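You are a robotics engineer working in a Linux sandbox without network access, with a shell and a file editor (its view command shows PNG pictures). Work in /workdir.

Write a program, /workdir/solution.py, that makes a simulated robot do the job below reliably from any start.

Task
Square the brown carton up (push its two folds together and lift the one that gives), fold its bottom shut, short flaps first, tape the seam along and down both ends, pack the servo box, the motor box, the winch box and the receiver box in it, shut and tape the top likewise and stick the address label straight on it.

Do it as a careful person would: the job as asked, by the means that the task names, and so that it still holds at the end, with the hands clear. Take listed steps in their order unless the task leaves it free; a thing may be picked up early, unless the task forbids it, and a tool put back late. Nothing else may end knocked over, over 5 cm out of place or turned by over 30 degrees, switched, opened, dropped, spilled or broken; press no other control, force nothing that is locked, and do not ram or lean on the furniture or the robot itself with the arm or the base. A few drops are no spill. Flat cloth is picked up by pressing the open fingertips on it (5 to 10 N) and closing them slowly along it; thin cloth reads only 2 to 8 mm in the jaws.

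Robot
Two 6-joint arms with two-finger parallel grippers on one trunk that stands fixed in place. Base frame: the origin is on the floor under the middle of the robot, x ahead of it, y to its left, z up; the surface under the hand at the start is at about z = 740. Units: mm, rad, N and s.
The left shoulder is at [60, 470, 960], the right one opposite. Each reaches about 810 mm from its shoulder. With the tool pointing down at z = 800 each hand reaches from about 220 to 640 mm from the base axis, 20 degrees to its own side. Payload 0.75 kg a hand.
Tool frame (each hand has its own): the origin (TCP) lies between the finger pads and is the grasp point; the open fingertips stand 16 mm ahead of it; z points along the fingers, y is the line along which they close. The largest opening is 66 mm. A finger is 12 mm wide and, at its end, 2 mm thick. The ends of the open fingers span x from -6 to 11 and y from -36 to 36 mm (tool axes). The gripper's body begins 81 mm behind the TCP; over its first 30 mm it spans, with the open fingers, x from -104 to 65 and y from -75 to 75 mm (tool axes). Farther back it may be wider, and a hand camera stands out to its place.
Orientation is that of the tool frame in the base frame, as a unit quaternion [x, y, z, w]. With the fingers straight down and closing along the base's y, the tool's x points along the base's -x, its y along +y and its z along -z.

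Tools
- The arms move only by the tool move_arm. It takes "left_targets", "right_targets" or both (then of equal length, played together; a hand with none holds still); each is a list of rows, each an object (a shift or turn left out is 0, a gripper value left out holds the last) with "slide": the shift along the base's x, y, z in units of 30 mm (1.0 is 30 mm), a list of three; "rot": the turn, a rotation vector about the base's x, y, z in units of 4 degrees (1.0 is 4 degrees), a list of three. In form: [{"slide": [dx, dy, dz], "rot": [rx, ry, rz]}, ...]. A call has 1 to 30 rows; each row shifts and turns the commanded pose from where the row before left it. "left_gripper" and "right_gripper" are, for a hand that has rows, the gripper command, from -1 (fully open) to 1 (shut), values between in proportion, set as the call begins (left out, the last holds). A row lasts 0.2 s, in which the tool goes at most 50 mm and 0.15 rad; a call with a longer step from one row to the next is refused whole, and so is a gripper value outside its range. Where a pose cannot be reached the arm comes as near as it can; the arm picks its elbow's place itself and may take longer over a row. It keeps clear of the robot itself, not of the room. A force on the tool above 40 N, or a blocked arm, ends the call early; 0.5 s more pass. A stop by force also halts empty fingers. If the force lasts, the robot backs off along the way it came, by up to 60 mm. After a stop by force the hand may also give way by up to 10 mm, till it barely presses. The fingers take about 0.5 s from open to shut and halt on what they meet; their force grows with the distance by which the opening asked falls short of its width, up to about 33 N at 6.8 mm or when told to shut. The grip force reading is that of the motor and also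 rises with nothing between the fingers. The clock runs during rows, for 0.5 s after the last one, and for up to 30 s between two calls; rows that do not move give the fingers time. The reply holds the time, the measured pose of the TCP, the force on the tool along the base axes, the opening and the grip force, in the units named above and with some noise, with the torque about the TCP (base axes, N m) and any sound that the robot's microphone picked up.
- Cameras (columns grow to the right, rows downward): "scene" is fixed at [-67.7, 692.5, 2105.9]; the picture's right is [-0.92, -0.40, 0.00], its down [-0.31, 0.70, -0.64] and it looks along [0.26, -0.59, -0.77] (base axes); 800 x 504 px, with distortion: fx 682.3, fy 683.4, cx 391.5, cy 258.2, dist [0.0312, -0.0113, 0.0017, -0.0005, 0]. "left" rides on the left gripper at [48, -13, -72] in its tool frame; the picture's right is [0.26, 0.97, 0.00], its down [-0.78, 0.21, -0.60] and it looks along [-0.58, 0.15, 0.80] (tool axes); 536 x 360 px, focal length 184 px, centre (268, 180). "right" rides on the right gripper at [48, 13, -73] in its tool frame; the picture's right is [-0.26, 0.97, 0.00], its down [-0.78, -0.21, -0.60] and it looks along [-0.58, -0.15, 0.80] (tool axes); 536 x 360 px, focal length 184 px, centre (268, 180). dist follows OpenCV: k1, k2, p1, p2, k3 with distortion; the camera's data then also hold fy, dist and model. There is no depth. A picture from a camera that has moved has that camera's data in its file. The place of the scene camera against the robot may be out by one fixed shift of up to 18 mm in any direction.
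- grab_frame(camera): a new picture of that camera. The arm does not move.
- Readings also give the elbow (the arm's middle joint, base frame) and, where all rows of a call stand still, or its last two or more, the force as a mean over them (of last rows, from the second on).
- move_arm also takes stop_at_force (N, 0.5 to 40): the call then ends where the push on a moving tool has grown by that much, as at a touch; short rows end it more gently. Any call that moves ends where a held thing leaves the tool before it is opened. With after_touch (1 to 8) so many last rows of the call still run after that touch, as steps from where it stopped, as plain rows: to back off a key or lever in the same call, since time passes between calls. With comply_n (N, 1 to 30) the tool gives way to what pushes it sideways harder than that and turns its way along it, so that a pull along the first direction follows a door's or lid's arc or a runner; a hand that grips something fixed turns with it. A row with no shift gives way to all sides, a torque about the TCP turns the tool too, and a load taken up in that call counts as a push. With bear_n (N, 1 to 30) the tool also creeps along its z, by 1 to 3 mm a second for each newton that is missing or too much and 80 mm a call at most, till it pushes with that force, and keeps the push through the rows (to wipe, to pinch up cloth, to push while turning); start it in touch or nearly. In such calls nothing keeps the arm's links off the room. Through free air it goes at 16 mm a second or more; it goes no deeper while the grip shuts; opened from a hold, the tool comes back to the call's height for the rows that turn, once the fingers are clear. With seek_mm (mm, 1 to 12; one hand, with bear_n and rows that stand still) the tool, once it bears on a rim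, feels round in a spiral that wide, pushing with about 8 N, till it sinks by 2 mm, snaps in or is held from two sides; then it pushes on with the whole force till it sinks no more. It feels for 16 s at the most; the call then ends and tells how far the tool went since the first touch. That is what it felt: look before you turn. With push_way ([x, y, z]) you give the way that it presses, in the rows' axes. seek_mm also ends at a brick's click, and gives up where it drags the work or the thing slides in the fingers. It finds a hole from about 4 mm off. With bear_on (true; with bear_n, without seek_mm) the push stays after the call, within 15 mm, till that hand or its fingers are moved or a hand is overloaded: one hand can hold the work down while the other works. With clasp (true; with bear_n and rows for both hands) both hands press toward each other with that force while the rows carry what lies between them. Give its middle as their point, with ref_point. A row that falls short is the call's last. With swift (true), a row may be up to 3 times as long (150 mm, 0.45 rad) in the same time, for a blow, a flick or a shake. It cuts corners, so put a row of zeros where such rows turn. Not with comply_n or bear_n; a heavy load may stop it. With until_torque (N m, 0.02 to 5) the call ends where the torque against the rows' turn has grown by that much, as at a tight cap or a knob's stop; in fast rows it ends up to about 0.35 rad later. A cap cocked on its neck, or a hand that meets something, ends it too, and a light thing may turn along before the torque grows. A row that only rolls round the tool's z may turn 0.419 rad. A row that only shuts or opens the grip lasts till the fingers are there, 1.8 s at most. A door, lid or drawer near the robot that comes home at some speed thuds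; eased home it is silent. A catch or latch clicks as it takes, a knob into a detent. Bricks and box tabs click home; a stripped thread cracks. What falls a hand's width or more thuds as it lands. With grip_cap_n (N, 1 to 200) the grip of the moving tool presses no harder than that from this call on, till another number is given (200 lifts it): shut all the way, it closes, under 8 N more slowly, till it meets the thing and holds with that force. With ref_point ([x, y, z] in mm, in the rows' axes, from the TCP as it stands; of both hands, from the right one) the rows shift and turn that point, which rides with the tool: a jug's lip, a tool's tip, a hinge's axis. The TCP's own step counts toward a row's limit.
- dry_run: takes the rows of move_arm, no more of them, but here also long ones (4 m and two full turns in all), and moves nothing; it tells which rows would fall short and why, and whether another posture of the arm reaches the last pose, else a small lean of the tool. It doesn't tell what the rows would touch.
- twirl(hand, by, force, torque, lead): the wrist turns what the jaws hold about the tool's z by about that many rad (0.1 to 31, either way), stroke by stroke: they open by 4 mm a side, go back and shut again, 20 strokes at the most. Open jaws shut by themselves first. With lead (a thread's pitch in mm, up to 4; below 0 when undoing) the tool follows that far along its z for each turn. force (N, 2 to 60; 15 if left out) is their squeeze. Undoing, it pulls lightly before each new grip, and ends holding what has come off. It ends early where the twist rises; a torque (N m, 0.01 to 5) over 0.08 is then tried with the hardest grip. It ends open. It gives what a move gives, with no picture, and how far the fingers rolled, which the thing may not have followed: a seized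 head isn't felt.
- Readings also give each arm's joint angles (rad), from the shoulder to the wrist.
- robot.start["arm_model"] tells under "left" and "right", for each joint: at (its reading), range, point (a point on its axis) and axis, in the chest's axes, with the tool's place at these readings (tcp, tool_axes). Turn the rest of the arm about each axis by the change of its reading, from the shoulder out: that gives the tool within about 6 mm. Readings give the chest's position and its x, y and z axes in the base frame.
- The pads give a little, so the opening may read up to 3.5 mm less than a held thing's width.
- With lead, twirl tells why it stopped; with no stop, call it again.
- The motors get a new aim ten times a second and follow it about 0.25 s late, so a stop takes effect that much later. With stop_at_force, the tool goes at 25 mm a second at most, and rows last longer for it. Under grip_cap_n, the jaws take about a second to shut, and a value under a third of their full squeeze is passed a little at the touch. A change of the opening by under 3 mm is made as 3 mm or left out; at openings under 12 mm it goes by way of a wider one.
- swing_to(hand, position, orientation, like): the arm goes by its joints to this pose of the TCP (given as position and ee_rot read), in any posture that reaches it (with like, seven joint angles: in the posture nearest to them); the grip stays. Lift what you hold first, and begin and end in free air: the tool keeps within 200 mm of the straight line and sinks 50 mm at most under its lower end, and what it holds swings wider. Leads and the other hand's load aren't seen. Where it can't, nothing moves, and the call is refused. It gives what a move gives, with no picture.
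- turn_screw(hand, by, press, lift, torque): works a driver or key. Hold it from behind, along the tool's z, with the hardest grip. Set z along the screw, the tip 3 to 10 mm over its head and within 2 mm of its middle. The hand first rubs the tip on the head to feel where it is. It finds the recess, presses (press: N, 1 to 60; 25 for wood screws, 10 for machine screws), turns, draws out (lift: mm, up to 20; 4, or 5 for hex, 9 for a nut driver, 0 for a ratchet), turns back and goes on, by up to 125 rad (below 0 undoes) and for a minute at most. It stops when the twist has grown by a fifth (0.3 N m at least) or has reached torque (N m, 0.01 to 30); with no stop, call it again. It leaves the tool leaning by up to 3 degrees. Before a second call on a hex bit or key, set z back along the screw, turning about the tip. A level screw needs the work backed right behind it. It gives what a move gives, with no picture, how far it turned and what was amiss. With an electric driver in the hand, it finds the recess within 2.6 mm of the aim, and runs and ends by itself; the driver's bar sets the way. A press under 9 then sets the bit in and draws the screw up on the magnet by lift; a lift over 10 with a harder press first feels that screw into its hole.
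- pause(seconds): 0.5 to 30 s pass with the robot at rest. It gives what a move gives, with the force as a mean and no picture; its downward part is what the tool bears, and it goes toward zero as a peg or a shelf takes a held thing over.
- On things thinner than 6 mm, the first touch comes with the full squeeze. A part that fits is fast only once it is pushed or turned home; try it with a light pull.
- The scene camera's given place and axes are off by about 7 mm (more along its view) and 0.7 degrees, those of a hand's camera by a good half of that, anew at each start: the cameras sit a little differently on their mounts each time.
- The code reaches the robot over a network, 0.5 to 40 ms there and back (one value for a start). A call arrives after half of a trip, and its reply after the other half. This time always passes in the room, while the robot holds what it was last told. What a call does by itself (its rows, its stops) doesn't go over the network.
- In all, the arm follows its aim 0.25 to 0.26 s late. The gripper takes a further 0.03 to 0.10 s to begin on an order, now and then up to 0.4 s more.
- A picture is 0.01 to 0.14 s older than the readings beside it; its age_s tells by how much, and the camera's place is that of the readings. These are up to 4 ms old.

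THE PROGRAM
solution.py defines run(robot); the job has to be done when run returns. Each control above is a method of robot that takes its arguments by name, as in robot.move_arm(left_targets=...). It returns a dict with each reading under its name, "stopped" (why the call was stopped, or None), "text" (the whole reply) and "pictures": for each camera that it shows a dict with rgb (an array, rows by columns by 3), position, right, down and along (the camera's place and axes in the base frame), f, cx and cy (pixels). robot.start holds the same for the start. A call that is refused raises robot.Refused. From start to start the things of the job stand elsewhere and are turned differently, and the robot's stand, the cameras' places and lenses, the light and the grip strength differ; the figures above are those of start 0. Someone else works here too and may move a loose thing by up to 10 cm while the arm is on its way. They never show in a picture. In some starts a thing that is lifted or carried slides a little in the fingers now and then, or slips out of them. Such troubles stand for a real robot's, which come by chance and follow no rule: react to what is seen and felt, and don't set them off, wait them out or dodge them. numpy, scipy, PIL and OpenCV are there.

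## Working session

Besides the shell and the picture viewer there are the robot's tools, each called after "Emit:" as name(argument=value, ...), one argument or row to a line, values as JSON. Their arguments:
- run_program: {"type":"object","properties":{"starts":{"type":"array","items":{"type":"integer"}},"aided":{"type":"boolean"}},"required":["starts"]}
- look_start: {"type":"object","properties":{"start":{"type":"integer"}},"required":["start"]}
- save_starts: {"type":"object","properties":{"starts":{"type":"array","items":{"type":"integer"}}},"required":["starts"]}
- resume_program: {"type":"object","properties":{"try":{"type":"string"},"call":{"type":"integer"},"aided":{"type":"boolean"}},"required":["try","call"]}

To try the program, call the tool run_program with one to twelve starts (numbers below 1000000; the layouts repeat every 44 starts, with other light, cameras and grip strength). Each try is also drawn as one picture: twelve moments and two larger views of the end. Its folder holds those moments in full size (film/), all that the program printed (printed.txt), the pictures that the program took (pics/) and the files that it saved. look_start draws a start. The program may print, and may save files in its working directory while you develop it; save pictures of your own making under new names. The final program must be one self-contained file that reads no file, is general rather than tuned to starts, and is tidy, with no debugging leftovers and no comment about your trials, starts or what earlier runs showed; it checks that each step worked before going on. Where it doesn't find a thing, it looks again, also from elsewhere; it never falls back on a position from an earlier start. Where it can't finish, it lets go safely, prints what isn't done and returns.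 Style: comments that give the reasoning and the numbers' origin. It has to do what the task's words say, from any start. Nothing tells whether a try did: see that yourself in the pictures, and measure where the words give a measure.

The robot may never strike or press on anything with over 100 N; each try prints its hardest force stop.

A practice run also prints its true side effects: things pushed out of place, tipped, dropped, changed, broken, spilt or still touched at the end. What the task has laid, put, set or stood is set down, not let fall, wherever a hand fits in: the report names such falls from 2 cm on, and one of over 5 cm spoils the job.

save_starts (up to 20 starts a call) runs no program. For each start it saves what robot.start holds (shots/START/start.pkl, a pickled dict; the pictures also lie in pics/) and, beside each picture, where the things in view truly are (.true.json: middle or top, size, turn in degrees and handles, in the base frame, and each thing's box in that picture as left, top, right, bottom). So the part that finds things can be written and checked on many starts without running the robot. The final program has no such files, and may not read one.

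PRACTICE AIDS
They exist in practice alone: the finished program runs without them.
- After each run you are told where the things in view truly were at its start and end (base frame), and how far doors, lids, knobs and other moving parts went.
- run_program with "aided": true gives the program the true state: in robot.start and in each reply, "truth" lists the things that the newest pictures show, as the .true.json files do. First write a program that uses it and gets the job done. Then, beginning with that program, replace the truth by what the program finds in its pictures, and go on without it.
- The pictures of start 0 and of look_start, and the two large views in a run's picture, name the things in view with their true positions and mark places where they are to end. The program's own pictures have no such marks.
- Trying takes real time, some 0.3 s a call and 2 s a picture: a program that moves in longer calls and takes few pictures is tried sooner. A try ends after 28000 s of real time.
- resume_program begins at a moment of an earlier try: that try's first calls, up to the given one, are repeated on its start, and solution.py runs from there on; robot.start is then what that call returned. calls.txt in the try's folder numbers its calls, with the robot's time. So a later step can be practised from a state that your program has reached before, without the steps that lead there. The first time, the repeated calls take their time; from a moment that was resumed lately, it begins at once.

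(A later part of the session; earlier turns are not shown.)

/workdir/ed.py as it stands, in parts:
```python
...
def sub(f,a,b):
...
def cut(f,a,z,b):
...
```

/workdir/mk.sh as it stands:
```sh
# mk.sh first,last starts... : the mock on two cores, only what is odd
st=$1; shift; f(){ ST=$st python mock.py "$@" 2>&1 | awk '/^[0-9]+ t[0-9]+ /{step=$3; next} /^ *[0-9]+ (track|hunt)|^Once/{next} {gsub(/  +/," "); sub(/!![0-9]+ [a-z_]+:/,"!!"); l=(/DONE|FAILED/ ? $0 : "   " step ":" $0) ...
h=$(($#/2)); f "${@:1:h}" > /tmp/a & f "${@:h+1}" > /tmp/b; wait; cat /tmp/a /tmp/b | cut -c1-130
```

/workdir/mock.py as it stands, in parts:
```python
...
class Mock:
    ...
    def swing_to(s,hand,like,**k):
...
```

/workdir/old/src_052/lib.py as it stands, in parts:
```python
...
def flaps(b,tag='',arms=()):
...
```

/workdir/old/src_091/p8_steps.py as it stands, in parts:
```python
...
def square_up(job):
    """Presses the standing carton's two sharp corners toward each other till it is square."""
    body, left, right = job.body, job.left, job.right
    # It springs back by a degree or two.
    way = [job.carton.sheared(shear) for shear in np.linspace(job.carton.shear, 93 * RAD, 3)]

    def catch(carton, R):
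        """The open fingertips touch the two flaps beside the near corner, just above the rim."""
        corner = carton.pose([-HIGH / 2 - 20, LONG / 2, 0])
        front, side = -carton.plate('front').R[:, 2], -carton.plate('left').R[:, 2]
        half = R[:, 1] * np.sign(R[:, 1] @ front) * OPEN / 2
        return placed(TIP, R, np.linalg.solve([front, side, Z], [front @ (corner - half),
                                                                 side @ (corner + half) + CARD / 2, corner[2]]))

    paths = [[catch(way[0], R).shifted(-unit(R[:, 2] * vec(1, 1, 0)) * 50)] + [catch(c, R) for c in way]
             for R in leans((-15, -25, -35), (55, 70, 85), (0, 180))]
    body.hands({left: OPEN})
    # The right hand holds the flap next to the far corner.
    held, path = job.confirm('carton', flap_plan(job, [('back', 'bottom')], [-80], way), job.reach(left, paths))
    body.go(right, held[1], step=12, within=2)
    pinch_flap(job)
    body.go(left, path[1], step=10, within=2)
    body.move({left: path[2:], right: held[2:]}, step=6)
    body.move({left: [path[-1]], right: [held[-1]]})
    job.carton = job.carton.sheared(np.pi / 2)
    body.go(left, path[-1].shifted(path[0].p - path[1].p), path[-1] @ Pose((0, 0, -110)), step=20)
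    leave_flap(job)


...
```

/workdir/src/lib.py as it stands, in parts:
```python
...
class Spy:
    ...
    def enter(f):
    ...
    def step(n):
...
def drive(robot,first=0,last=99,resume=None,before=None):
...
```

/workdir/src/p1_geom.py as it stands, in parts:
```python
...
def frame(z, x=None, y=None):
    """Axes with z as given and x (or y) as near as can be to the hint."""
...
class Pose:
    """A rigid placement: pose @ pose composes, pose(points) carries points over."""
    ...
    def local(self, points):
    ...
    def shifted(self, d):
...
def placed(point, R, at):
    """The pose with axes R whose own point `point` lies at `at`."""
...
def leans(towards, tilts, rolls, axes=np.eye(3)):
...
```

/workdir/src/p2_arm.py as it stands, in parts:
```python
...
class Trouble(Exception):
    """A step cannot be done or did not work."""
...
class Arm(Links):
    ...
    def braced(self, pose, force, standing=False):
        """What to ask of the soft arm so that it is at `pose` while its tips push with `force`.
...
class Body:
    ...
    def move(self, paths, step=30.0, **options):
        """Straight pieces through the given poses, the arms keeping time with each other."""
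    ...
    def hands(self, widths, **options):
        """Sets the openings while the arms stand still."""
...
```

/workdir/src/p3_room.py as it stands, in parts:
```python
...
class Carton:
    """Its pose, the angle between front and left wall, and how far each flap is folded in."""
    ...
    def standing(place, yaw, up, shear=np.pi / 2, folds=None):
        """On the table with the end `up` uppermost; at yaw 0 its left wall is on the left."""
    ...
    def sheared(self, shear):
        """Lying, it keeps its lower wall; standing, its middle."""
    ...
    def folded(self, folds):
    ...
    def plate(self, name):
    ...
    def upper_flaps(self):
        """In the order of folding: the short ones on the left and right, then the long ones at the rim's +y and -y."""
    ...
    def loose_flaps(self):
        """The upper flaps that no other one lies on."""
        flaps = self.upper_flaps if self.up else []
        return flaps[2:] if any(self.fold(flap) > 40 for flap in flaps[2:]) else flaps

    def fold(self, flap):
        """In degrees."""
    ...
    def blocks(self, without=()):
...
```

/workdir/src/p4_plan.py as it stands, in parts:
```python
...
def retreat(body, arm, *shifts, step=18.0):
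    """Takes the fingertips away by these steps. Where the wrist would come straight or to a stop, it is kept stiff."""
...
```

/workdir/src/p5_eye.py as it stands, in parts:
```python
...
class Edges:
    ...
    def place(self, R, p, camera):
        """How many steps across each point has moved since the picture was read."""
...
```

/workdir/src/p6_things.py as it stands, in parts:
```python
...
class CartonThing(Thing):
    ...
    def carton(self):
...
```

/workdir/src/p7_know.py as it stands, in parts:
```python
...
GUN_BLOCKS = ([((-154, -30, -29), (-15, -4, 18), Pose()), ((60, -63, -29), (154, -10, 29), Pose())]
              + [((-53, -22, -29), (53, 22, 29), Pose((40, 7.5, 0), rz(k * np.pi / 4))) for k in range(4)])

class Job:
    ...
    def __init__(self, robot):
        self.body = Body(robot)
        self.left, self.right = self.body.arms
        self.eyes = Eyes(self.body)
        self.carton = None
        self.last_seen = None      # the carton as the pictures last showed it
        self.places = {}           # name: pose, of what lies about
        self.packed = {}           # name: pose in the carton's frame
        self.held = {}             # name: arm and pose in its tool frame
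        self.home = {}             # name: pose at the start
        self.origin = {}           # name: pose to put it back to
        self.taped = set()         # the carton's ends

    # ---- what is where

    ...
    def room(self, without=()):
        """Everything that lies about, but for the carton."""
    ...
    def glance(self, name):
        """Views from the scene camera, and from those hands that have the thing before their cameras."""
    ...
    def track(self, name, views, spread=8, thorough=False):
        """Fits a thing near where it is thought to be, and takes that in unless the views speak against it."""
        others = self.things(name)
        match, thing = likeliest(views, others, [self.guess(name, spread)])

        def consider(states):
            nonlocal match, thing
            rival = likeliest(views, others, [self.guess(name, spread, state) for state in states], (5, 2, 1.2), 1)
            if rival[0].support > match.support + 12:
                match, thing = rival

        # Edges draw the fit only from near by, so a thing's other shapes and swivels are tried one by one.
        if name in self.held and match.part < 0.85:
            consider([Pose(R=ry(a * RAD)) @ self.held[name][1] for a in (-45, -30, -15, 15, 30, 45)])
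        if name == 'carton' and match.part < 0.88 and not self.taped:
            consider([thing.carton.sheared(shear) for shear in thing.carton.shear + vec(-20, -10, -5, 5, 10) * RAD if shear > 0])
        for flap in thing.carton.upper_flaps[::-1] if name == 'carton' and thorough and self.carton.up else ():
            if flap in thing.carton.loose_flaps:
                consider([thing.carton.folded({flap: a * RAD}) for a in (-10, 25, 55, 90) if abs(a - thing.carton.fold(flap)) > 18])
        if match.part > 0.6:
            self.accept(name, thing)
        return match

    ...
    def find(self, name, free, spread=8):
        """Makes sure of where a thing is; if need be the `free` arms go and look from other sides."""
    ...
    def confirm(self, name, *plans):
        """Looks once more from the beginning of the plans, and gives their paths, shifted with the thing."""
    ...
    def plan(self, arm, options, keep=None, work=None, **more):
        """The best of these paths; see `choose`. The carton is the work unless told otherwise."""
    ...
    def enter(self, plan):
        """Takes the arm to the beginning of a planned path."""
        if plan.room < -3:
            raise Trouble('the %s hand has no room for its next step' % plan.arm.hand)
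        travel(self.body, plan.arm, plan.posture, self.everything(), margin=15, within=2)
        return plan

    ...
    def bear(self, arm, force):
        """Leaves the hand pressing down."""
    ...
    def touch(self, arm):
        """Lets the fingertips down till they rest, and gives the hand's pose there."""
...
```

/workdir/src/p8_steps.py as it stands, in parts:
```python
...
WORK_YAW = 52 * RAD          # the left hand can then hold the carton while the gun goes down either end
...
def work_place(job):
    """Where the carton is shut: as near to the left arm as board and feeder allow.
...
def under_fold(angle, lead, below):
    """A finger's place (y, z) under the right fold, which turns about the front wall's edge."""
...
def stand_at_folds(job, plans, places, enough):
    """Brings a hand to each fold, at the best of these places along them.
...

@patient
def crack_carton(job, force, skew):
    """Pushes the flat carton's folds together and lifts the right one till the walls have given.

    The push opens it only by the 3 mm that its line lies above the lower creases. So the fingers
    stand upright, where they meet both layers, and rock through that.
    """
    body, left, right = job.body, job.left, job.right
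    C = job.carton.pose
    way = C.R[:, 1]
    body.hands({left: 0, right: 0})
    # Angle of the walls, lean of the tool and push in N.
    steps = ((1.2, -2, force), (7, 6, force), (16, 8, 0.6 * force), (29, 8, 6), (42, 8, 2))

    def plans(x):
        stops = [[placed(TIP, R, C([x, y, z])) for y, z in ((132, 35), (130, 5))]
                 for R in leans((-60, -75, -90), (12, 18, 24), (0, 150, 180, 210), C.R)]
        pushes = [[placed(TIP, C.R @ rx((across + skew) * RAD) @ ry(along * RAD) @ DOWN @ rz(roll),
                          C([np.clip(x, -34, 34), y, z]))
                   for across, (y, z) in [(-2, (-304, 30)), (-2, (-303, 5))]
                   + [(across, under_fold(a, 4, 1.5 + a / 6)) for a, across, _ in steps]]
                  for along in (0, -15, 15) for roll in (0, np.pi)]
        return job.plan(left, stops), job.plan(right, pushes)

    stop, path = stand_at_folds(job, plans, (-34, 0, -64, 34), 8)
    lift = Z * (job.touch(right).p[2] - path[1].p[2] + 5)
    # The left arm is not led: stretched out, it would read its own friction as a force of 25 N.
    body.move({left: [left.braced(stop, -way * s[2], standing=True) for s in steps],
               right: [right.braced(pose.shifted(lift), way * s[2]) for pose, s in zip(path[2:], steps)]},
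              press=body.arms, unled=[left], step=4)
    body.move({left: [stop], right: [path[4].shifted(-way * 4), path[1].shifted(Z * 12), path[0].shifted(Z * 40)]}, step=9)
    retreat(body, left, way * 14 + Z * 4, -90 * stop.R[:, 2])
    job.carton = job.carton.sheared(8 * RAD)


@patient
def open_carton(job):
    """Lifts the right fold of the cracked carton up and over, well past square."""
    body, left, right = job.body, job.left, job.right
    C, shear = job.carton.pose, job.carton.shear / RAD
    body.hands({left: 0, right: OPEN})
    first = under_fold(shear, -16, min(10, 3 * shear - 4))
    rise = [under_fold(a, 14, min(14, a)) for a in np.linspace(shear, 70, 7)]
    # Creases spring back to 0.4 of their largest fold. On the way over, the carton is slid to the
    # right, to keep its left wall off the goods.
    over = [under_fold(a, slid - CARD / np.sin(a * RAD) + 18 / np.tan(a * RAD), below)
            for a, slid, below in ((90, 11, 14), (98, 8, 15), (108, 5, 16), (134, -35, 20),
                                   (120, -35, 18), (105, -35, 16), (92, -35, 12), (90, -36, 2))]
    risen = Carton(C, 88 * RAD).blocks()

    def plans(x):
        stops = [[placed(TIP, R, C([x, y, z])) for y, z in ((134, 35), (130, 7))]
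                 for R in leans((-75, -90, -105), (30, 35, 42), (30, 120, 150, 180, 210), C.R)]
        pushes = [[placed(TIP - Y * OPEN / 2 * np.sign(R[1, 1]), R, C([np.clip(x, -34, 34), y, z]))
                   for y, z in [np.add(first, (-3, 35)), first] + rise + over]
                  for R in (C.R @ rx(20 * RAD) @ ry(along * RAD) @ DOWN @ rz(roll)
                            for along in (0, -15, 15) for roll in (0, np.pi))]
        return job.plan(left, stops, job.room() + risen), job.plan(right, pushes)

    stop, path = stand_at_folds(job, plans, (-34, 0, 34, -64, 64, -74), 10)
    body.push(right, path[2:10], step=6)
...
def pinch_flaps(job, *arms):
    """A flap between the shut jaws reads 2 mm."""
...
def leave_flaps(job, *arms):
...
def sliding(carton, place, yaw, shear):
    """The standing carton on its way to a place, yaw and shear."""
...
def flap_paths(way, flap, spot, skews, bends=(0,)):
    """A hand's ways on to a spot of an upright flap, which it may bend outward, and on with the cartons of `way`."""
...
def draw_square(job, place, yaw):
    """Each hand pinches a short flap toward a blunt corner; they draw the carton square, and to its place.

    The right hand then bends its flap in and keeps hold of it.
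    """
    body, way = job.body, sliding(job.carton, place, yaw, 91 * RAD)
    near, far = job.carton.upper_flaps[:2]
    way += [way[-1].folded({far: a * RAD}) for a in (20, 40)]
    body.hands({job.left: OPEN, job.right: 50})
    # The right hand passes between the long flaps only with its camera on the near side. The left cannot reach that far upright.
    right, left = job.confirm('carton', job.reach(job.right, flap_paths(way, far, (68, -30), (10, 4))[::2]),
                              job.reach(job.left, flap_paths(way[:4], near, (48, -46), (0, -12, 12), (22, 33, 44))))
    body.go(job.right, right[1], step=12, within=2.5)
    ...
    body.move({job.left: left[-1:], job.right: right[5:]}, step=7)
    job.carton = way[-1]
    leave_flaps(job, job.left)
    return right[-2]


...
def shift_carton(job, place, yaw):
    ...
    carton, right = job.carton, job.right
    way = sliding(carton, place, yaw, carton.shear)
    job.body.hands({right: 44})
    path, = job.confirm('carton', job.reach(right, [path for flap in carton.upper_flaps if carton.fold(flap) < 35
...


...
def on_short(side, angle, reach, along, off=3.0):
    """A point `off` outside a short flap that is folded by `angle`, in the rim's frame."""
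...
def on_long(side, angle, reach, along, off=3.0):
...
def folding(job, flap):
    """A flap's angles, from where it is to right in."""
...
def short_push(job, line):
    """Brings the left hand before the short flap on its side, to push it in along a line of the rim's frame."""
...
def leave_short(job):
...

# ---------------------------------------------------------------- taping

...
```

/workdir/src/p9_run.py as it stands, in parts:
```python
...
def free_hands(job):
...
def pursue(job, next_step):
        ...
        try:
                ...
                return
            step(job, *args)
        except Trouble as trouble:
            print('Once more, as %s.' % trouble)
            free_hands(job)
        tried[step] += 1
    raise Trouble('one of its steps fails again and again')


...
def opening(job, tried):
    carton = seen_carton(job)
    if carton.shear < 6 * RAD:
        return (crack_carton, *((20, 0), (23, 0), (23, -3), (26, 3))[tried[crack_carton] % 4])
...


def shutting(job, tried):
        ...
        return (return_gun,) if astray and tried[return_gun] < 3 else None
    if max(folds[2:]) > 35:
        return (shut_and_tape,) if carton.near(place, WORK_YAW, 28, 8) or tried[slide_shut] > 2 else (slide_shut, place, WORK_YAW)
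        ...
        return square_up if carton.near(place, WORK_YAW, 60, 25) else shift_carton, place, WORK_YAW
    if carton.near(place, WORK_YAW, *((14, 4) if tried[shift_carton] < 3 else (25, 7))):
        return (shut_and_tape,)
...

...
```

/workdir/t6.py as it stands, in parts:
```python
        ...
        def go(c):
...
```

```bash
cd /workdir; cp -r src old/src_095
python - <<'E'
from ed import *
cut('p8','''@patient
def fold_shorts(job):''','''@patient
def hold_seam(job):''','''@patient
def fold_shorts(job):
    """Pushes the short flaps against each other, and leaves the right jaws as a wedge between their edges.

    Every flap springs back when let go, and the carton slides at a touch. So each push has a
    counter-push, and each flap is held till the next one lies on it.
    """
    body, left, right = job.body, job.left, job.right
    shorts = job.carton.upper_flaps[:2]
    angles = folding(job, shorts[1])
    body.hands({left: 0, right: OPEN})
    line = -9      # as far from the first long flap as the hand's camera allows

    def pose(point, finger=0, tilt=0):
        K = job.carton.rim
        return placed(TIP - Y * finger, K.R @ rx(tilt * RAD) @ frame(-Z, x=-Y), K(point))

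    paths = [[pose(on_short(1, a, reach, line, off), 34, tilt * max(0, 1 - a / 60))
              for a, reach, off in [(angles[0], 110, 30), (angles[0], 68, 30)] + [(a, 68 + a / 15, 3) for a in angles]]
             for tilt in (0, 15, 25)]
    wedge, push = job.confirm('carton', job.reach(right, paths), short_push(job, line))
    body.go(right, wedge[1], step=12, within=2)
    body.move({left: push[1:], right: wedge[2:]}, step=7)
    job.carton = job.carton.folded({flap: np.pi / 2 for flap in shorts})
    # The weaker flap has given first, and the carton has slid that way.
    match = job.track('carton', job.glance('carton'))
    x, _, z = job.carton.rim.local(left.pose(TIP))
    if match.refuted or not -100 < x < -40 or z > 16:
        raise Trouble('the carton has slid from under the fingers')
    body.go(right, *[pose((x, line, z)) for x, z in ((2, -6), (0, -15), (0, -23))], step=5)
    leave_short(job)


@patient
def fold_first_long(job):
    """A push would only slide the carton, so the left hand takes the flap by its end, turns it in and keeps hold."""
    body, left, right = job.body, job.left, job.right
    flap, crease = job.carton.upper_flaps[2], job.carton.rim @ Pose((0, WIDE / 2, 0))
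    # From 38 degrees on it holds the short flaps; at 68 the lower finger meets them.
    begin = job.carton.fold(flap)
    paths = []
    for slant, face in product((0, 12, 24, 36, -10), (Y, -Y)):
        grip = Pose((8 - LONG / 2, 0, 68), ry(slant * RAD) @ frame(X, y=face))
        held = [crease @ Pose(R=rx(max(a, begin) * RAD)) @ grip for a in (begin, 19, 38, 53, 68)]
        paths.append([held[0] @ Pose((0, 0, -48))] + held)
    body.hands({left: 36})
    path, = job.confirm('carton', job.plan_apart(left, paths, 4))
    body.go(left, path[1], step=8, within=2)
    pinch_flaps(job, left)
    body.push(left, path[2:4], step=7)
    if right.pose.p[2] < crease.p[2] + 20:
        body.go(right, right.pose.shifted(Z * 140), step=15, grips={right: 56})
    body.push(left, path[4:], step=7)
    job.carton = job.carton.folded({flap: 65 * RAD})
    return path[3]


@patient
def fold_second_long(job):
    """The upper right finger folds the last flap and stays on it; the lower one backs the wall."""
    body, right = job.body, job.right
    K, flap = job.carton.rim, job.carton.upper_flaps[3]
    angles, paths = folding(job, flap), []
    for R in leans((90, 105, 120), (35, 45), (90, 270), K.R):
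        across = R[:, 1] * np.sign(R[2, 1]) * OPEN
        last = across @ K.R[:, 1] - CARD
        points = [on_long(-1, angles[0], 66, -55, 35)] + [on_long(-1, a, np.interp(a, (0, 91), (70, last)), -55) for a in angles]
        paths.append([placed(TIP, R, K(point) - across / 2) for point in points])
    body.hands({right: OPEN})
    path, = job.confirm('carton', job.reach(right, paths, job.room() + job.carton.blocks([flap])))
    body.push(right, path[1:5], step=7)
    body.push(right, path[5:], step=7)
    job.bear(right, 14)
    job.carton = job.carton.folded({flap: np.pi / 2})


''')
sub('p8',"job.plan_apart(left, paths, 4)","job.enter(job.plan(left, [path[:4] for path in paths], beyond=()))")
E
grep -n "def fold_shut" -A 20 src/p8_steps.py | head -5; sed -n 1,80p mock.py
```

```text
398:def fold_shut(job):
399-    """Short flaps first, then the long ones; the left hand stays on the seam."""
400-    def check(free, *least):
401-        job.find('carton', [free])
402-        if any(job.carton.fold(flap) < angle for flap, angle in zip(job.carton.upper_flaps, least)):
# kinematic dry run of the whole job: perfect tracking, no physics, no pictures
import sys,json,os; sys.path.insert(0,'/workdir/src'); import lib; from lib import *
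class Mock:
    class Refused(Exception): pass
    def __init__(s):
        s.q={h:PARKED[h].copy() for h in SIDE}; s.L={h:Links(h) for h in SIDE}; FRICTION[:]=0; WEIGHTS[:]=0; s.w={'left':66.,'right':66.}; s.t=0; s.n=0; s.start=s.reply()
    def reply(s):
        r={'time_s':s.t,'stopped':None,'text':''}
        for h in SIDE: r[h+'_joint angles']=np.insert(s.q[h],2,0); r[h+'_gripper_width']=s.w[h]
        return r
    def swing_to(s,hand,like,**k):
        s.n+=1; s.t+=1.5; s.q[hand]=np.delete(like,2); return s.reply()
    def move_arm(s,**k):
        s.n+=1
        for h,L in s.L.items():
            P=L.forward(s.q[h]); bad=0
            for row in k.get(h+'_targets') or []:
                P=Pose(P.p+30*np.array(row.get('slide',[0,0,0])),turn(4*RAD*np.array(row.get('rot',[0,0,0]),float))@P.R); s.q[h]=L.follow(P,s.q[h])
                if (joint_room(s.q[h])<0 or L.slack(P)<0) and not bad: bad=1; log('  MOCK: out of reach',h,P.p,s.q[h].round(2))
            if h+'_gripper' in k:
                w=(1-k[h+'_gripper'])*33; st=[f.name for f in traceback.extract_stack()]
                s.w[h]=2.2 if 'pinch_flaps' in st or ('tip_up' in st or 'draw_square' in st) and w==0 else 21 if 'take_gun' in st and w==0 else w+6 if 'carry_box' in st else w
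        d=apart(*[a.balls(s.q[a.hand]) for a in s.job.body.arms])
        if d<12: log('  MOCK: arms',round(d),'apart at',s.n)
        s.t+=.5+.2*max(len(k.get(h+'_targets') or []) for h in SIDE)
        return s.reply()
def truth(i):
    T={}
    for c in ['scene','left','right']:
        for t in json.load(open(f'/workdir/shots/{i}/pics/000_{c}.true.json'))['things']: T[t['name']]=t
    return T
def layjob(i):
    rng=np.random.default_rng(i); job=Job(Mock()); job.body.robot.job=job; T=truth(i) if i<20 else {}
    cx,cy=np.subtract(T['address label']['centre'][:2],(124,230)) if T else (rng.uniform(395,506),rng.uniform(-234,-32))
    u=lambda a,b=None:np.r_[rng.uniform(-a,a,2),0]; yaw=lambda a:rz(rng.uniform(-a,a)*RAD)
    B=Pose(vec(cx-61,cy+245,744.5)+u(8),yaw(4)); P={'board':B,'feeder':Pose((cx+124,cy+230,815),yaw(3)),'tape gun':Pose(vec(cx+40,cy-415,769)+u(40)*(1.5,.3,0),rz(10*RAD)@yaw(16))}
    for n,(x,y) in zip(GOODS,((-47,50),(-47,-50),(47,50),(47,-50))): P[n]=B@Pose((x,y,4.5+SIZES[n][2]/2),yaw(6))
    for n in P:
        if TNAME.get(n,n) in T: P[n]=tpose(T[TNAME.get(n,n)])
    C=tpose(T['brown carton'],740) if 'brown carton' in T else Pose(vec(cx,cy,740)+u(30),yaw(9))
    job.carton=job.last_seen=Carton(C,3*RAD); job.places=P; job.home=dict(P); job.set_walls(); return job
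Job.find=lambda *a:None; Job.track=lambda *a:Match(99,1,1,99); Job.glance=lambda *a:[]; Eyes.shoot=lambda *a:(0,0,0); Eyes.view=lambda *a:None
def play(i,first=0,last=99):
    job=layjob(i); t0=time.time()
    try:
        for what,nxt in STAGES[first:last]: pursue(job,nxt)
        park(job); log(i,'DONE',job.body.robot.n,'calls',round(job.body.robot.t),'s; cpu',round(time.time()-t0))
    except Trouble as e: log(i,'FAILED',what,e)
if __name__=='__main__':
    tr=Job.track; instrument(); Job.track=tr; Eyes.view=lambda *a:None; lib.frozen=lambda j:0
    import lib as _l; _l.tape_shows=lambda j,v:np.ones(1,bool)*(j.body.robot.n%2>-1)
    lo,hi=map(int,os.environ.get('ST','0,99').split(','))
    for i in sys.argv[1:]: play(int(i),lo,hi)
```

```bash
cd /workdir; python - <<'E'
from ed import *
sub('p8',"job.enter(job.plan(left, [path[:4] for path in paths], beyond=()))","job.reach(left, paths)")
sub('p8',"[on_long(-1, angles[0], 66, -55, 35)] + [on_long(-1, a, np.interp(a, (0, 91), (70, last)), -55) for a in angles]","[on_long(-1, angles[0], 66, -45, 35)] + [on_long(-1, a, np.interp(a, (0, 91), (70, last)), -45) for a in angles]")
cut('p8','''@patient
def hold_seam(job):''','''# ---------------------------------------------------------------- taping''','''@patient
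def hold_seam(job):
    """One left finger folds the first long flap right down; the other lands on the second one."""
    body, left, right = job.body, job.left, job.right
    K, flap = job.carton.rim, job.carton.upper_flaps[2]
    angles, paths = folding(job, flap), []
    for R in leans((0, -12, -24), (35, 45, 55, 65), (0, 180), K.R):
        across = R[:, 1] * np.sign(R[:, 1] @ K.R[:, 1]) * 62
        x = -97 + across @ K.R[:, 0]
        points = [on_long(1, angles[0], 66, x, 24)] + [on_long(1, a, np.interp(a, (30, 91), (68, 56)), x, 5) for a in angles]
        paths.append([placed(TIP, R, K(point) - across / 2) for point in points])
    body.hands({left: 60})
    hold, = job.confirm('carton', job.reach(left, paths, job.room() + job.carton.blocks([flap])))
    body.push(left, hold[1:], step=7)
    job.bear(left, 16)
    if right.pose.p[2] < K.p[2] + 40:
        retreat(body, right, K.R @ vec(0, -12, 30), K.R @ vec(30, -40, 80))
    job.carton = job.carton.folded({flap: np.pi / 2})


def fold_shut(job):
    """Short flaps first, then the long ones; the left hand stays on the seam."""
    def check(free, *least):
        job.find('carton', [free])
        if any(job.carton.fold(flap) < angle for flap, angle in zip(job.carton.upper_flaps[2:], least)):
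            raise Trouble('a flap has not stayed down')

    first, second = job.carton.upper_flaps[2:]
    if max(job.carton.fold(first), job.carton.fold(second)) < 22:
        fold_shorts(job)
    if min(job.carton.fold(first), job.carton.fold(second)) < 80:
        eased = fold_first_long(job)
        check(job.right, 45)
        fold_second_long(job)
        job.body.go(job.left, eased, step=7)
        leave_flaps(job, job.left)
        job.carton = job.carton.folded({first: 36 * RAD})
        check(job.left, 20, 75)
    hold_seam(job)
    check(job.right, 80, 80)


''')
sub('p9',"if max(folds[2:]) > 35:","if max(folds[2:]) > 22:")
sub('p3',"any(self.fold(flap) > 40 for flap in flaps[2:])","any(self.fold(flap) > 28 for flap in flaps[2:])")
sub('p7',"for a in (-10, 25, 55, 90) if abs","for a in (-25, 0, 25, 55, 90) if abs")
sub('p8','''    job.carton = way[-1]
    leave_flaps(job, job.left)
    return right[-2]''','''    # The left flap keeps half of the bend that it was taken with.
    job.carton = way[-1].folded({near: np.arcsin(job.carton.plate(near).R[:, 2] @ left[-1].R[:, 2]) / -2})
    leave_flaps(job, job.left)
    return right[-2]''')
E
python - <<'E'
import sys; sys.path.insert(0,'/workdir/src'); from lib import *
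c=Carton.standing((400,-160),WORK_YAW,'bottom'); near=c.upper_flaps[0]
p=flap_paths([c],near,(48,-46),(0,),(44,))[0]
print(np.arcsin(c.plate(near).R[:, 2] @ p[-1].R[:, 2])/-2/RAD)
E
cd /workdir; bash mk.sh 0,2 0 1 3 5 7 10 17 19
```

```text
-22.000000000000004
   crease_short: left room 5 (-63, 55, 180) slack 12 q5 0.5
   fold_shorts: left room 6 (-63, 55, -90) slack 24 q5 0.6
0 DONE 133 calls 337 s; cpu 3
1 DONE 131 calls 328 s; cpu 4
3 DONE 132 calls 330 s; cpu 4
   run_tape: MOCK: arms 11 apart at 107
5 DONE 132 calls 326 s; cpu 4
7 DONE 133 calls 339 s; cpu 3
10 DONE 132 calls 324 s; cpu 4
   open_carton: left room 5 (-64, 35, -150) slack 67 q5 0.5
   open_carton: right room 3 (63, 25, 55) slack 206 q5 0.8
   crease_short: left room 13 (-63, 45, 90) slack 14 q5 0.5
17 DONE 133 calls 337 s; cpu 3
19 DONE 134 calls 343 s; cpu 3
```

```bash
cd /workdir; python lg.py 095/17 0 90 -a | cut -c1-170 | head -50; python lg.py 095/0 0 150 -a | cut -c1-190 | head -70
```

```text
##### 095_start17
gauge [1,2,0] bo maxerr 3
== 39 stage 0
 41 sr 292/100%/1.6 l[480,-297,746] y11 W2 | err[-2,0,1] y0 W0
41 crack_carton 20 0
     peek 42 l[481,-298,745] y11 W2
 56 slr 321/97%/1.3 l[479,-296,746] y11 W3 | err[-2,1,1] y0 W1
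     peek 57 l[481,-298,745] y11 W2
     peek 59 l[481,-298,745] y11 W2
     peek 61 l[481,-298,745] y11 W2
     peek 63 l[481,-298,745] y11 W2
     peek 65 l[478,-290,774] y10 W20
     peek 67 l[478,-279,794] y10 W36
     peek 69 l[482,-295,751] y9 W6
     peek 71 l[482,-295,751] y9 W6
 75 slr 387/98%/1.2 l[482,-293,752] y9 W7 | err[-1,1,2] y0 W1
75 open_carton
     right room -4 (61, 25, 55) slack 216 q5 0.8
  !!78 open_carton: Trouble('the right hand has no room for its next step') line [119, 54]
Once more, as the right hand has no room for its next step.
 83 slr 517/99%/1.2 l[483,-295,752] y9 W7 | err[0,-1,1] y0 W1
83 open_carton
     left room 4 (-66, 35, -150) slack 66 q5 0.5
     right room -5 (61, 25, 55) slack 215 q5 0.8
  !!84 open_carton: Trouble('the right hand has no room for its next step') line [119, 54]
Once more, as the right hand has no room for its next step.
 89 slr 479/99%/1.2 l[483,-294,752] y9 W7 | err[0,0,1] y0 W1
89 open_carton
     right room -5 (61, 25, 55) slack 216 q5 0.8
  !!90 open_carton: Trouble('the right hand has no room for its next step') line [119, 54]
Once more, as the right hand has no room for its next step.
##### 095_start0
gauge [2,1,0] bo maxerr 3
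== 39 stage 0
 41 sr 261/99%/1.7 l[343,-354,746] y-5 W2 | err[-2,0,1] y0 W0
41 crack_carton 20 0
     peek 42 l[343,-355,745] y-5 W2
     left room 5 (-65, 24, 0) slack 27 q5 0.9
 56 slr 274/96%/1.1 l[344,-354,746] y-5 W3 | err[0,0,1] y0 W1
     peek 57 l[343,-355,745] y-5 W2
     peek 59 l[343,-355,745] y-5 W2
     peek 61 l[343,-355,745] y-5 W2
     peek 63 l[343,-355,745] y-5 W2
     peek 65 l[343,-345,785] y-6 W28
>>67 stopped in row 5 (left hand): the force on the tool passed its limit at 40 N (the readings are  L[6,-9,2] R[-2,-1,4]
     peek 67 l[345,-343,791] y-6 W30
     peek 69 l[340,-358,749] y-5 W5
     peek 71 l[340,-358,749] y-5 W5
 75 slr 275/100%/1.2 l[340,-358,750] y-5 W5 | err[-1,0,1] y0 W1
75 crack_carton 23 0
 86 slr 375/97%/1.2 l[339,-357,750] y-4 W5 | err[-2,0,1] y1 W1
     peek 87 l[340,-358,749] y-5 W5
     peek 89 l[340,-358,749] y-5 W5
     peek 91 l[340,-360,749] y-5 W5
     peek 93 l[340,-360,749] y-5 W5
>>95 stopped in row 9 (right hand): the force on the tool passed its limit at 40 N (the readings are L[5,-10,0] R[-4,1,1]
     peek 95 l[342,-362,748] y-6 W4
     peek 97 l[339,-359,749] y-5 W4
     peek 99 l[339,-359,749] y-5 W4
 103 slr 399/98%/1.2 l[339,-359,750] y-5 W5 | err[-1,0,1] y0 W1
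103 crack_carton 23 -3
 110 slr 381/94%/1.3 l[340,-358,750] y-4 W5 | err[0,0,1] y1 W1
     peek 111 l[339,-359,748] y-5 W4
     peek 113 l[339,-360,747] y-5 W4
     peek 115 l[339,-360,747] y-5 W4
     peek 117 l[339,-360,747] y-5 W4
>>119 stopped in row 4 (left hand): the force on the tool passed its limit at 40 N (the readings are  L[6,-14,4] R[-2,-3,0]
     peek 119 l[342,-364,747] y-5 W4
     peek 121 l[343,-361,752] y-5 W7
     peek 123 l[343,-361,752] y-5 W7
 127 slr 375/99%/1.2 l[342,-361,753] y-5 W7 | err[-2,0,1] y0 W1
127 open_carton
 136 slr 489/89%/1.1 l[343,-361,753] y-5 W7 | err[-1,-1,1] y0 W1
>>146 stopped in row 7 (right hand): the force on the tool passed its limit at 40 N (the readings are L[2,-2,0] R[1,1,0]
!!146 open_carton: Trouble('the right hand was stopped') line [126]
Once more, as the right hand was stopped.
```

```bash
cd /workdir; python cl.py 095/0 57 72 | cut -c1-220;  python cl.py 095/0 128 150 | cut -c1-220; python lg.py 095/0 146 175 -a | cut -c1-150;  python cl.py 095/2 57 100 | cut -c1-220; python lg.py 095/2 57 100 -a | cut -c1-150
```

```text
57 stand_at:55  | L4 at[326,-132,759] e[0,1,-2] dq[-1,1,1,5,-1,-4] F[-8,19,4] w0 | R4 at[298,-565,760] e[0,3,-1] dq[6,3,-2,1,5,4] F[-2,1,4] w0
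59 stand_at:56  | L1 at[326,-134,762] e[0,-1,1] dq[1,1,-3,-3,0,3] F[4,-7,0] w0 | R1 at[300,-569,760] e[3,0,0] dq[2,0,-2,-2,-3,1] F[8,-2,-6] w0
61 stand_at:57 bear_n=4 | L8 at[329,-136,760] e[3,-4,-1] dq[0,3,1,-3,-19,3] F[0,2,5] w0
63 crack_ca:85 bear_n=4 | R8 at[301,-568,757] e[3,0,-4] dq[2,5,2,-3,-17,6] F[3,0,4] w0
65 crack_ca:87  | L30 at[333,-139,758] e[10,1,-2] dq[-8,4,1,-3,-17,2] F[-2,14,15] w0 | R30 at[302,-544,827] e[2,-16,-6] dq[-19,7,0,-20,-24,1] F[-3,-18,0] w0
67 crack_ca:87  | L9 at[336,-138,758] e[9,0,-2] dq[-6,7,-6,-6,-10,8] F[6,-9,2] w0 | R9 at[304,-540,840] e[2,-31,-22] dq[-46,35,4,-29,-55,-24] F[-2,-1,4] w0 STOP
69 crack_ca:90  | L15 at[328,-142,775] e[-1,-6,15] dq[3,-10,-7,0,5,1] F[8,-18,-6] w0 | R15 at[299,-569,826] e[1,0,0] dq[-2,0,-1,4,-2,-7] F[0,1,-8] w0
71 crack_ca:91  | L8 at[312,-97,873] e[-1,-3,12] dq[2,-7,-8,-1,7,-1] F[5,-13,-4] w0
128 open_car:100  | R3 at[300,-574,829] e[4,0,4] dq[-1,-5,-7,5,4,-7] F[2,-1,-6] w66
129 stand_at:54  | L4 at[361,-133,797] e[2,0,10] dq[-2,-11,6,5,-2,-6] F[-9,16,4] w0
130 stand_at:54  | L1 at[361,-132,789] e[2,0,2] dq[-2,-1,0,5,0,-6] F[-8,14,4] w0
131 stand_at:54  | L1 at[358,-133,786] e[-2,0,-1] dq[2,1,-1,-6,2,11] F[-9,17,3] w0
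132 stand_at:54  | R6 at[329,-559,814] e[1,-1,2] dq[0,-3,-1,0,-1,-1] F[3,0,6] w66
133 stand_at:54  | R1 at[327,-558,812] e[-1,0,-1] dq[0,1,2,-1,-2,0] F[0,0,3] w66
137 stand_at:55  | L4 at[356,-138,759] e[-2,-1,0] dq[2,0,1,3,-2,-3] F[-8,15,5] w0 | R4 at[328,-554,778] e[-2,1,0] dq[0,1,0,-2,5,2] F[-2,-1,5] w66
138 stand_at:56  | L1 at[358,-137,758] e[-1,0,-1] dq[1,1,0,-1,0,1] F[-8,14,3] w0 | R1 at[331,-554,777] e[1,1,-1] dq[3,1,0,2,-4,-2] F[4,-3,-2] w66
139 stand_at:57 bear_n=4 | L8 at[361,-141,754] e[3,-4,-5] dq[-1,13,-12,10,-10,-10] F[-9,18,11] w0
140 open_car:120  | R30 at[340,-470,886] e[4,-6,2] dq[-8,-5,-1,-2,-7,-2] F[-1,-7,-3] w66
141 open_car:120  | R20 at[347,-366,921] e[2,-1,-2] dq[-1,2,1,-2,-8,1] F[-8,-5,-1] w66
142 open_car:122 bear_n=4 | R8 at[351,-364,919] e[6,0,-3] dq[0,2,5,5,-27,-12] F[3,-2,5] w66
143 open_car:123 bear_n=16 bear_on=True | R12 at[359,-359,917] e[8,5,-3] dq[2,0,13,27,-43,-30] F[-4,0,20] w66
144 open_car:124  | L14 at[363,10,898] e[-7,1,-26] dq[5,16,26,23,-30,-31] F[7,-10,-3] w0
145 open_car:125 bear_n=10 | R7 at[356,-321,903] e[8,3,-9] dq[1,14,6,14,-38,-6] F[-3,0,9] w66
146 open_car:126  | R7 at[357,-312,870] e[7,-1,1] dq[-7,-4,6,18,-25,-14] F[1,1,0] w66 STOP
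147  | R8 at[352,-331,990] e[-1,1,-1] dq[3,2,-1,-2,1,5] F[1,0,-8] w66
148  | L8 at[356,43,1010] e[-2,0,-2] dq[2,1,1,-1,3,0] F[0,-1,-7] w0
##### 095_start0
>>146 stopped in row 7 (right hand): the force on the tool passed its limit at 40 N (the readings are L[2,-2,0] R[1,1,0]
!!146 open_carton: Trouble('the right hand was stopped') line [126]
Once more, as the right hand was stopped.
 151 slr 358/56%/2.4! l[343,-361,753] y-5 W7 | err[-10,-39,-73] y1 W-67
 151 hunt slr 251/83%/1.1 l[352,-321,824] y-5 W74 | err[-1,1,-2] y0 W0 3s
 151 slr 254/86%/1.8 l[352,-321,824] y-5 W74 | err[-2,0,-2] y0 W0
151 tip_up bottom [352,-295]
 159 slr 258/96%/1.4 l[352,-321,824] y-5 W74 | err[-1,1,-2] y0 W-0
 172 slr 314/97%/1.7 b[347,-294,876] y9 W74 | err[-8,4,-3] y-3 W0 T[-1. -0.1 0.1]
== 172 stage 1
 175 slr 347/96%/1.6 b[347,-294,876] y9 W74 | err[-8,5,-3] y-3 W0 T[-1. -0.1 0.1]
175 shift_carton [352,-275]
57 crack_ca:87  | L30 at[404,-40,755] e[15,2,1] dq[-13,5,-5,6,-16,-13] F[-10,24,20] w0 | R30 at[408,-453,827] e[7,-18,-8] dq[-24,17,2,4,-35,-30] F[-2,-20,2] w0
59 crack_ca:87  | L9 at[404,-39,754] e[12,0,0] dq[-9,5,-5,7,-15,-16] F[-8,19,19] w0 | R9 at[409,-432,860] e[8,-16,-5] dq[-23,9,5,-3,-34,-19] F[-4,-19,6] w0
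61 crack_ca:90  | L18 at[406,-40,754] e[12,-2,0] dq[-8,5,-2,13,-26,-17] F[7,-4,4] w0 | R18 at[401,-477,810] e[-1,-1,-17] dq[1,28,7,-15,-33,17] F[-2,0,-9] w0
63 crack_ca:91  | L7 at[383,14,813] e[-11,4,-27] dq[7,22,10,-1,-5,-1] F[9,-11,-5] w0
68 open_car:100  | R3 at[403,-476,811] e[0,0,-15] dq[-1,27,5,1,-32,-4] F[2,0,-7] w66
69 stand_at:54  | L5 at[396,-27,784] e[-3,3,-3] dq[-1,-1,9,7,1,-9] F[-9,9,4] w0
70 stand_at:54  | L1 at[400,-31,786] e[1,-1,0] dq[0,3,-5,-2,1,2] F[-7,7,4] w0
71 stand_at:54  | R8 at[396,-459,809] e[-1,-1,-1] dq[-2,0,2,1,-2,-1] F[2,1,4] w66
75 stand_at:55  | L4 at[398,-35,759] e[0,0,-1] dq[0,2,-2,0,2,-2] F[-8,10,5] w0 | R4 at[394,-455,775] e[-2,0,0] dq[1,-1,2,-10,-1,13] F[2,-2,5] w66
76 stand_at:56  | L1 at[397,-33,757] e[0,1,-3] dq[1,2,0,-8,-1,6] F[8,-8,-4] w0 | R1 at[395,-453,775] e[-1,1,0] dq[1,0,2,7,0,-11] F[-9,3,4] w66
77 stand_at:57 bear_n=4 | L8 at[399,-36,757] e[1,-2,-2] dq[-1,3,3,27,-12,-32] F[-6,8,5] w0
78 open_car:120  | R30 at[397,-363,886] e[1,-4,0] dq[-5,0,1,-4,-4,4] F[-2,-5,-6] w66
79 open_car:120  | R19 at[396,-264,922] e[1,-1,-1] dq[0,0,2,-4,-3,4] F[-10,-8,-1] w66
80 open_car:122 bear_n=4 | R8 at[398,-259,920] e[3,4,-3] dq[3,6,2,8,-16,-7] F[-2,-2,8] w66
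81 open_car:123 bear_n=16 bear_on=True | R12 at[406,-255,918] e[7,4,-2] dq[0,5,9,27,-43,-28] F[-5,-3,22] w66
82 open_car:124  | L13 at[397,115,900] e[-6,-1,-26] dq[6,19,26,29,-32,-39] F[10,-6,-4] w0
83 open_car:125 bear_n=10 | R7 at[400,-217,905] e[5,5,-7] dq[2,8,14,21,-49,-14] F[-6,-2,12] w66
84 open_car:126  | R7 at[404,-209,871] e[8,0,2] dq[-6,-1,9,26,-37,-35] F[-6,-10,33] w66
85 open_car:127  | R12 at[394,-270,894] e[-2,0,-20] dq[0,21,23,27,-43,-31] F[10,7,-1] w66
86 open_car:128  | R16 at[397,-310,913] e[1,-1,-22] dq[0,24,20,16,-42,-27] F[0,1,-7] w66
87 open_car:129  | R6 at[395,-325,961] e[-2,-3,-24] dq[-4,14,34,11,-41,-25] F[1,1,-8] w66
91 tip_up:178  | R3 at[395,-325,963] e[-1,-3,-22] dq[-4,14,30,10,-37,-24] F[1,1,-6] w60
92 tip_up:179  | R24 at[288,-253,947] e[0,0,1] dq[-3,-4,1,0,-4,0] F[-1,2,6] w60
96 tip_up:180  | R6 at[332,-255,920] e[0,0,-3] dq[-1,5,0,-1,-2,4] F[-5,-8,4] w60
97 tip_up:180  | R1 at[332,-254,921] e[1,1,-2] dq[-1,5,-1,-4,-2,4] F[2,0,-9] w60
98 tip_up:180  | R1 at[332,-255,923] e[0,0,-1] dq[-1,1,2,-4,-1,6] F[6,9,-6] w60
99 tip_up:181  | R6 at[332,-256,938] e[0,-1,1] dq[0,-1,1,-1,2,3] F[1,0,-9] w3
100 tip_up:184  | R30 at[382,-183,1034] e[0,-1,4] dq[-1,-6,2,-1,-3,1] F[-7,-9,-3] w2
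##### 095_start2
 67 slr 497/99%/1.2 l[433,-260,751] y0 W6 | err[1,0,1] y0 W1
67 open_carton
 74 slr 625/99%/1.2 l[432,-260,751] y0 W6 | err[-1,0,1] y0 W1
 90 slr 260/98%/1.9 l[436,-249,826] y1 W82 | err[0,0,-2] y0 W1
90 tip_up bottom [392,-177]
 95 slr 272/92%/1.6 l[436,-252,826] y2 W80 | err[0,-1,-2] y0 W1
```

```bash
cd /workdir; python - <<'E'
from ed import *
cut('p8','''    # Angle of the walls, lean of the tool and push in N.''','''@patient
def open_carton''','''    # Angle of the walls, lean of the tool and push in N.
    steps = ((1.2, -2, force), (7, 6, force), (16, 8, 0.6 * force), (29, 8, 6), (42, 8, 2), (55, 8, 2))
    ajar = job.carton.shear / RAD - 2
    risen = Carton(C, 52 * RAD).blocks()

    def plans(x):
        stops = [[placed(TIP, R, C([x, y, z])) for y, z in ((132, 35), (130, 5))]
                 for R in leans((-60, -75, -90), (12, 18, 24), (0, 150, 180, 210), C.R)]
        pushes = [[placed(TIP, C.R @ rx((across + skew) * RAD) @ ry(along * RAD) @ DOWN @ rz(roll),
                          C([np.clip(x, -34, 34), y, z]))
                   for across, (y, z) in [(-2, (-304, 30)), (-2, (-303, 5))]
                   + [(across, under_fold(max(a, ajar), 4, 1.5 + a / 6)) for a, across, _ in steps]]
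                  for along in (0, -15, 15) for roll in (0, np.pi)]
        return job.plan(left, stops, job.room() + risen), job.plan(right, pushes)

    stop, path = stand_at_folds(job, plans, (-34, 0, -64, 34), 8)
    lift = Z * (job.touch(right).p[2] - path[1].p[2] + 5)
    pushes = [right.braced(pose.shifted(lift), way * s[2]) for pose, s in zip(path[2:], steps)]
    # The left arm is not led, and soon left alone: stretched out, it would read its own friction as a force of 25 N.
    body.move({left: [left.braced(stop, -way * s[2], standing=True) for s in steps[:3]], right: pushes[:3]},
              press=body.arms, unled=[left], step=4)
    body.move({right: pushes[3:]}, press=[right], step=5)
    body.go(right, *[pose.shifted(-way * 4) for pose in path[6:3:-1]], path[1].shifted(Z * 25), path[0].shifted(Z * 40), step=10)
    retreat(body, left, way * 14 + Z * 4, -90 * stop.R[:, 2])
    job.carton = job.carton.sheared(12 * RAD)


''')
sub('p8',"(108, 5, 16), (134, -35, 20),","(108, 5, 16), (134, -35, 10),")
sub('p8','''                            for along in (0, -15, 15) for roll in (0, np.pi))]
        return job.plan(left, stops, job.room() + risen), job.plan(right, pushes)

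    stop, path = stand_at_folds(job, plans, (-34, 0, 34, -64, 64, -74), 10)''','''                            for along in (0, -15, 15, -28) for roll in (0, np.pi))]
        return job.plan(left, stops, job.room() + risen), job.plan(right, pushes)

    stop, path = stand_at_folds(job, plans, (-34, 0, 34, -64, 64, -74), 10)''')
sub('p9',"if carton.shear < 6 * RAD:","if carton.shear < (6.5 if tried[open_carton] >= tried[crack_carton] else 4.2) * RAD:")
sub('p7',"[((-53, -22, -29), (53, 22, 29), Pose((40, 7.5, 0)","[((-53, -22, -29), (53, 22, 25), Pose((40, 7.5, 0)")
sub('p7',"if plan.room < -3:","if plan.room < -self.leeway:")
sub('p7','''        self.taped = set()         # the carton's ends
''','''        self.taped = set()         # the carton's ends
        self.leeway = 3            # by how many mm the hand's balls, which are on the large side, may overlap a thing
''')
sub('p9','''            step(job, *args)
        except Trouble as trouble:
            print('Once more, as %s.' % trouble)
            free_hands(job)''','''            step(job, *args)
            job.leeway = 3
        except Trouble as trouble:
            print('Once more, as %s.' % trouble)
            job.leeway += 1.5
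            free_hands(job)''')
sub('p9',"*((14, 4) if tried[shift_carton] < 3 else (25, 7))","*((20, 6) if tried[shift_carton] < 3 else (30, 9))")
sub('p8','''    way = sliding(carton, place, yaw, carton.shear)
    job.body.hands({right: 44})''','''    # The flap has about 3 degrees of play in the jaws.
    way = sliding(carton, place, yaw + np.clip(carton.swing_to(yaw), -3 * RAD, 3 * RAD), carton.shear)
    job.body.hands({right: 44})''')
cut('p8','''    flap, crease = job.carton.upper_flaps[2], job.carton.rim''','''    body.hands({left: 36})''','''    flap = job.carton.upper_flaps[2]
    way = sliding(job.carton, work_place(job), WORK_YAW, job.carton.shear)
    # From 38 degrees on it holds the short flaps, and the carton is drawn back to its place. At 68 the lower finger meets them.
    steps = [carton.rim @ Pose((0, WIDE / 2, 0), rx(max(a, carton.fold(flap)) * RAD))
             for carton, a in zip(way[:1] * 2 + way, (-30, 19, 38, 48, 58, 68))]
    paths = []
    for slant, face in product((0, 12, 24, 36, -10), (Y, -Y)):
        grip = Pose((8 - LONG / 2, 0, 68), ry(slant * RAD) @ frame(X, y=face))
        paths.append([steps[0] @ grip @ Pose((0, 0, -48))] + [step @ grip for step in steps])
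''')
sub('p8','''    if right.pose.p[2] < crease.p[2] + 20:''','''    if right.pose.p[2] < steps[0].p[2] + 20:''')
sub('p8','''    job.carton = job.carton.folded({flap: 65 * RAD})
    return path[3]''','''    job.carton = way[-1].folded({flap: 65 * RAD})
    return path[-1] @ path[1].inv() @ steps[0] @ Pose(R=rx(-28 * RAD)) @ steps[0].inv() @ path[1]''')
E
sed -n '/^def fold_first_long/,/^@patient/p' src/p8_steps.py
```

```text
def fold_first_long(job):
    """A push would only slide the carton, so the left hand takes the flap by its end, turns it in and keeps hold."""
    body, left, right = job.body, job.left, job.right
    flap = job.carton.upper_flaps[2]
    way = sliding(job.carton, work_place(job), WORK_YAW, job.carton.shear)
    # From 38 degrees on it holds the short flaps, and the carton is drawn back to its place. At 68 the lower finger meets them.
    steps = [carton.rim @ Pose((0, WIDE / 2, 0), rx(max(a, carton.fold(flap)) * RAD))
             for carton, a in zip(way[:1] * 2 + way, (-30, 19, 38, 48, 58, 68))]
    paths = []
    for slant, face in product((0, 12, 24, 36, -10), (Y, -Y)):
        grip = Pose((8 - LONG / 2, 0, 68), ry(slant * RAD) @ frame(X, y=face))
        paths.append([steps[0] @ grip @ Pose((0, 0, -48))] + [step @ grip for step in steps])
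    body.hands({left: 36})
    path, = job.confirm('carton', job.reach(left, paths))
    body.go(left, path[1], step=8, within=2)
    pinch_flaps(job, left)
    body.push(left, path[2:4], step=7)
    if right.pose.p[2] < steps[0].p[2] + 20:
        body.go(right, right.pose.shifted(Z * 140), step=15, grips={right: 56})
    body.push(left, path[4:], step=7)
    job.carton = way[-1].folded({flap: 65 * RAD})
    return path[-1] @ path[1].inv() @ steps[0] @ Pose(R=rx(-28 * RAD)) @ steps[0].inv() @ path[1]


@patient
```

```bash
cd /workdir; python - <<'E'
from ed import *
sub('p8',"zip(way[:1] * 2 + way, (-30, 19, 38, 48, 58, 68))]","zip(way[:1] * 2 + way + way[-1:], (-30, 19, 38, 48, 58, 68, 38))]")
sub('p8',"body.push(left, path[4:], step=7)\n    job.carton = way[-1].folded({flap: 65","body.push(left, path[4:-1], step=7)\n    job.carton = way[-1].folded({flap: 65")
sub('p8',"return path[-1] @ path[1].inv() @ steps[0] @ Pose(R=rx(-28 * RAD)) @ steps[0].inv() @ path[1]","return path[-1]")
E
bash mk.sh 0,2 0 1 2 3 5 7 10 11 17 19
cat > solution.py <<'E'
import sys; sys.path.insert(0,'/workdir/src')
from lib import *
def run(robot):
    PEEK.update(['fold_first_long','fold_second_long','hold_seam'])
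    drive(robot)
E
```

```text
   crease_short: left room 5 (-63, 55, 180) slack 12 q5 0.5
   fold_shorts: left room 6 (-63, 55, -90) slack 24 q5 0.6
0 DONE 133 calls 337 s; cpu 3
1 DONE 131 calls 324 s; cpu 4
2 DONE 131 calls 327 s; cpu 4
3 DONE 132 calls 329 s; cpu 4
   run_tape: MOCK: arms 11 apart at 107
5 DONE 132 calls 326 s; cpu 4
7 DONE 133 calls 338 s; cpu 4
10 DONE 132 calls 324 s; cpu 4
   open_carton: left room 6 (-100, 35, 150) slack 99 q5 0.8
   tip_up: right room 15 (22, 64, -82) slack 11 q5 0.7
   draw_square: right room 15 (-138, 4, -180) slack 6 q5 2.0
   take_gun: !! Trouble('the right arm has no posture for its next step') line [455]
11 DONE 94 calls 235 s; cpu 3
   crease_short: left room 13 (-63, 45, 90) slack 14 q5 0.5
17 DONE 133 calls 337 s; cpu 4
19 DONE 134 calls 342 s; cpu 3
```

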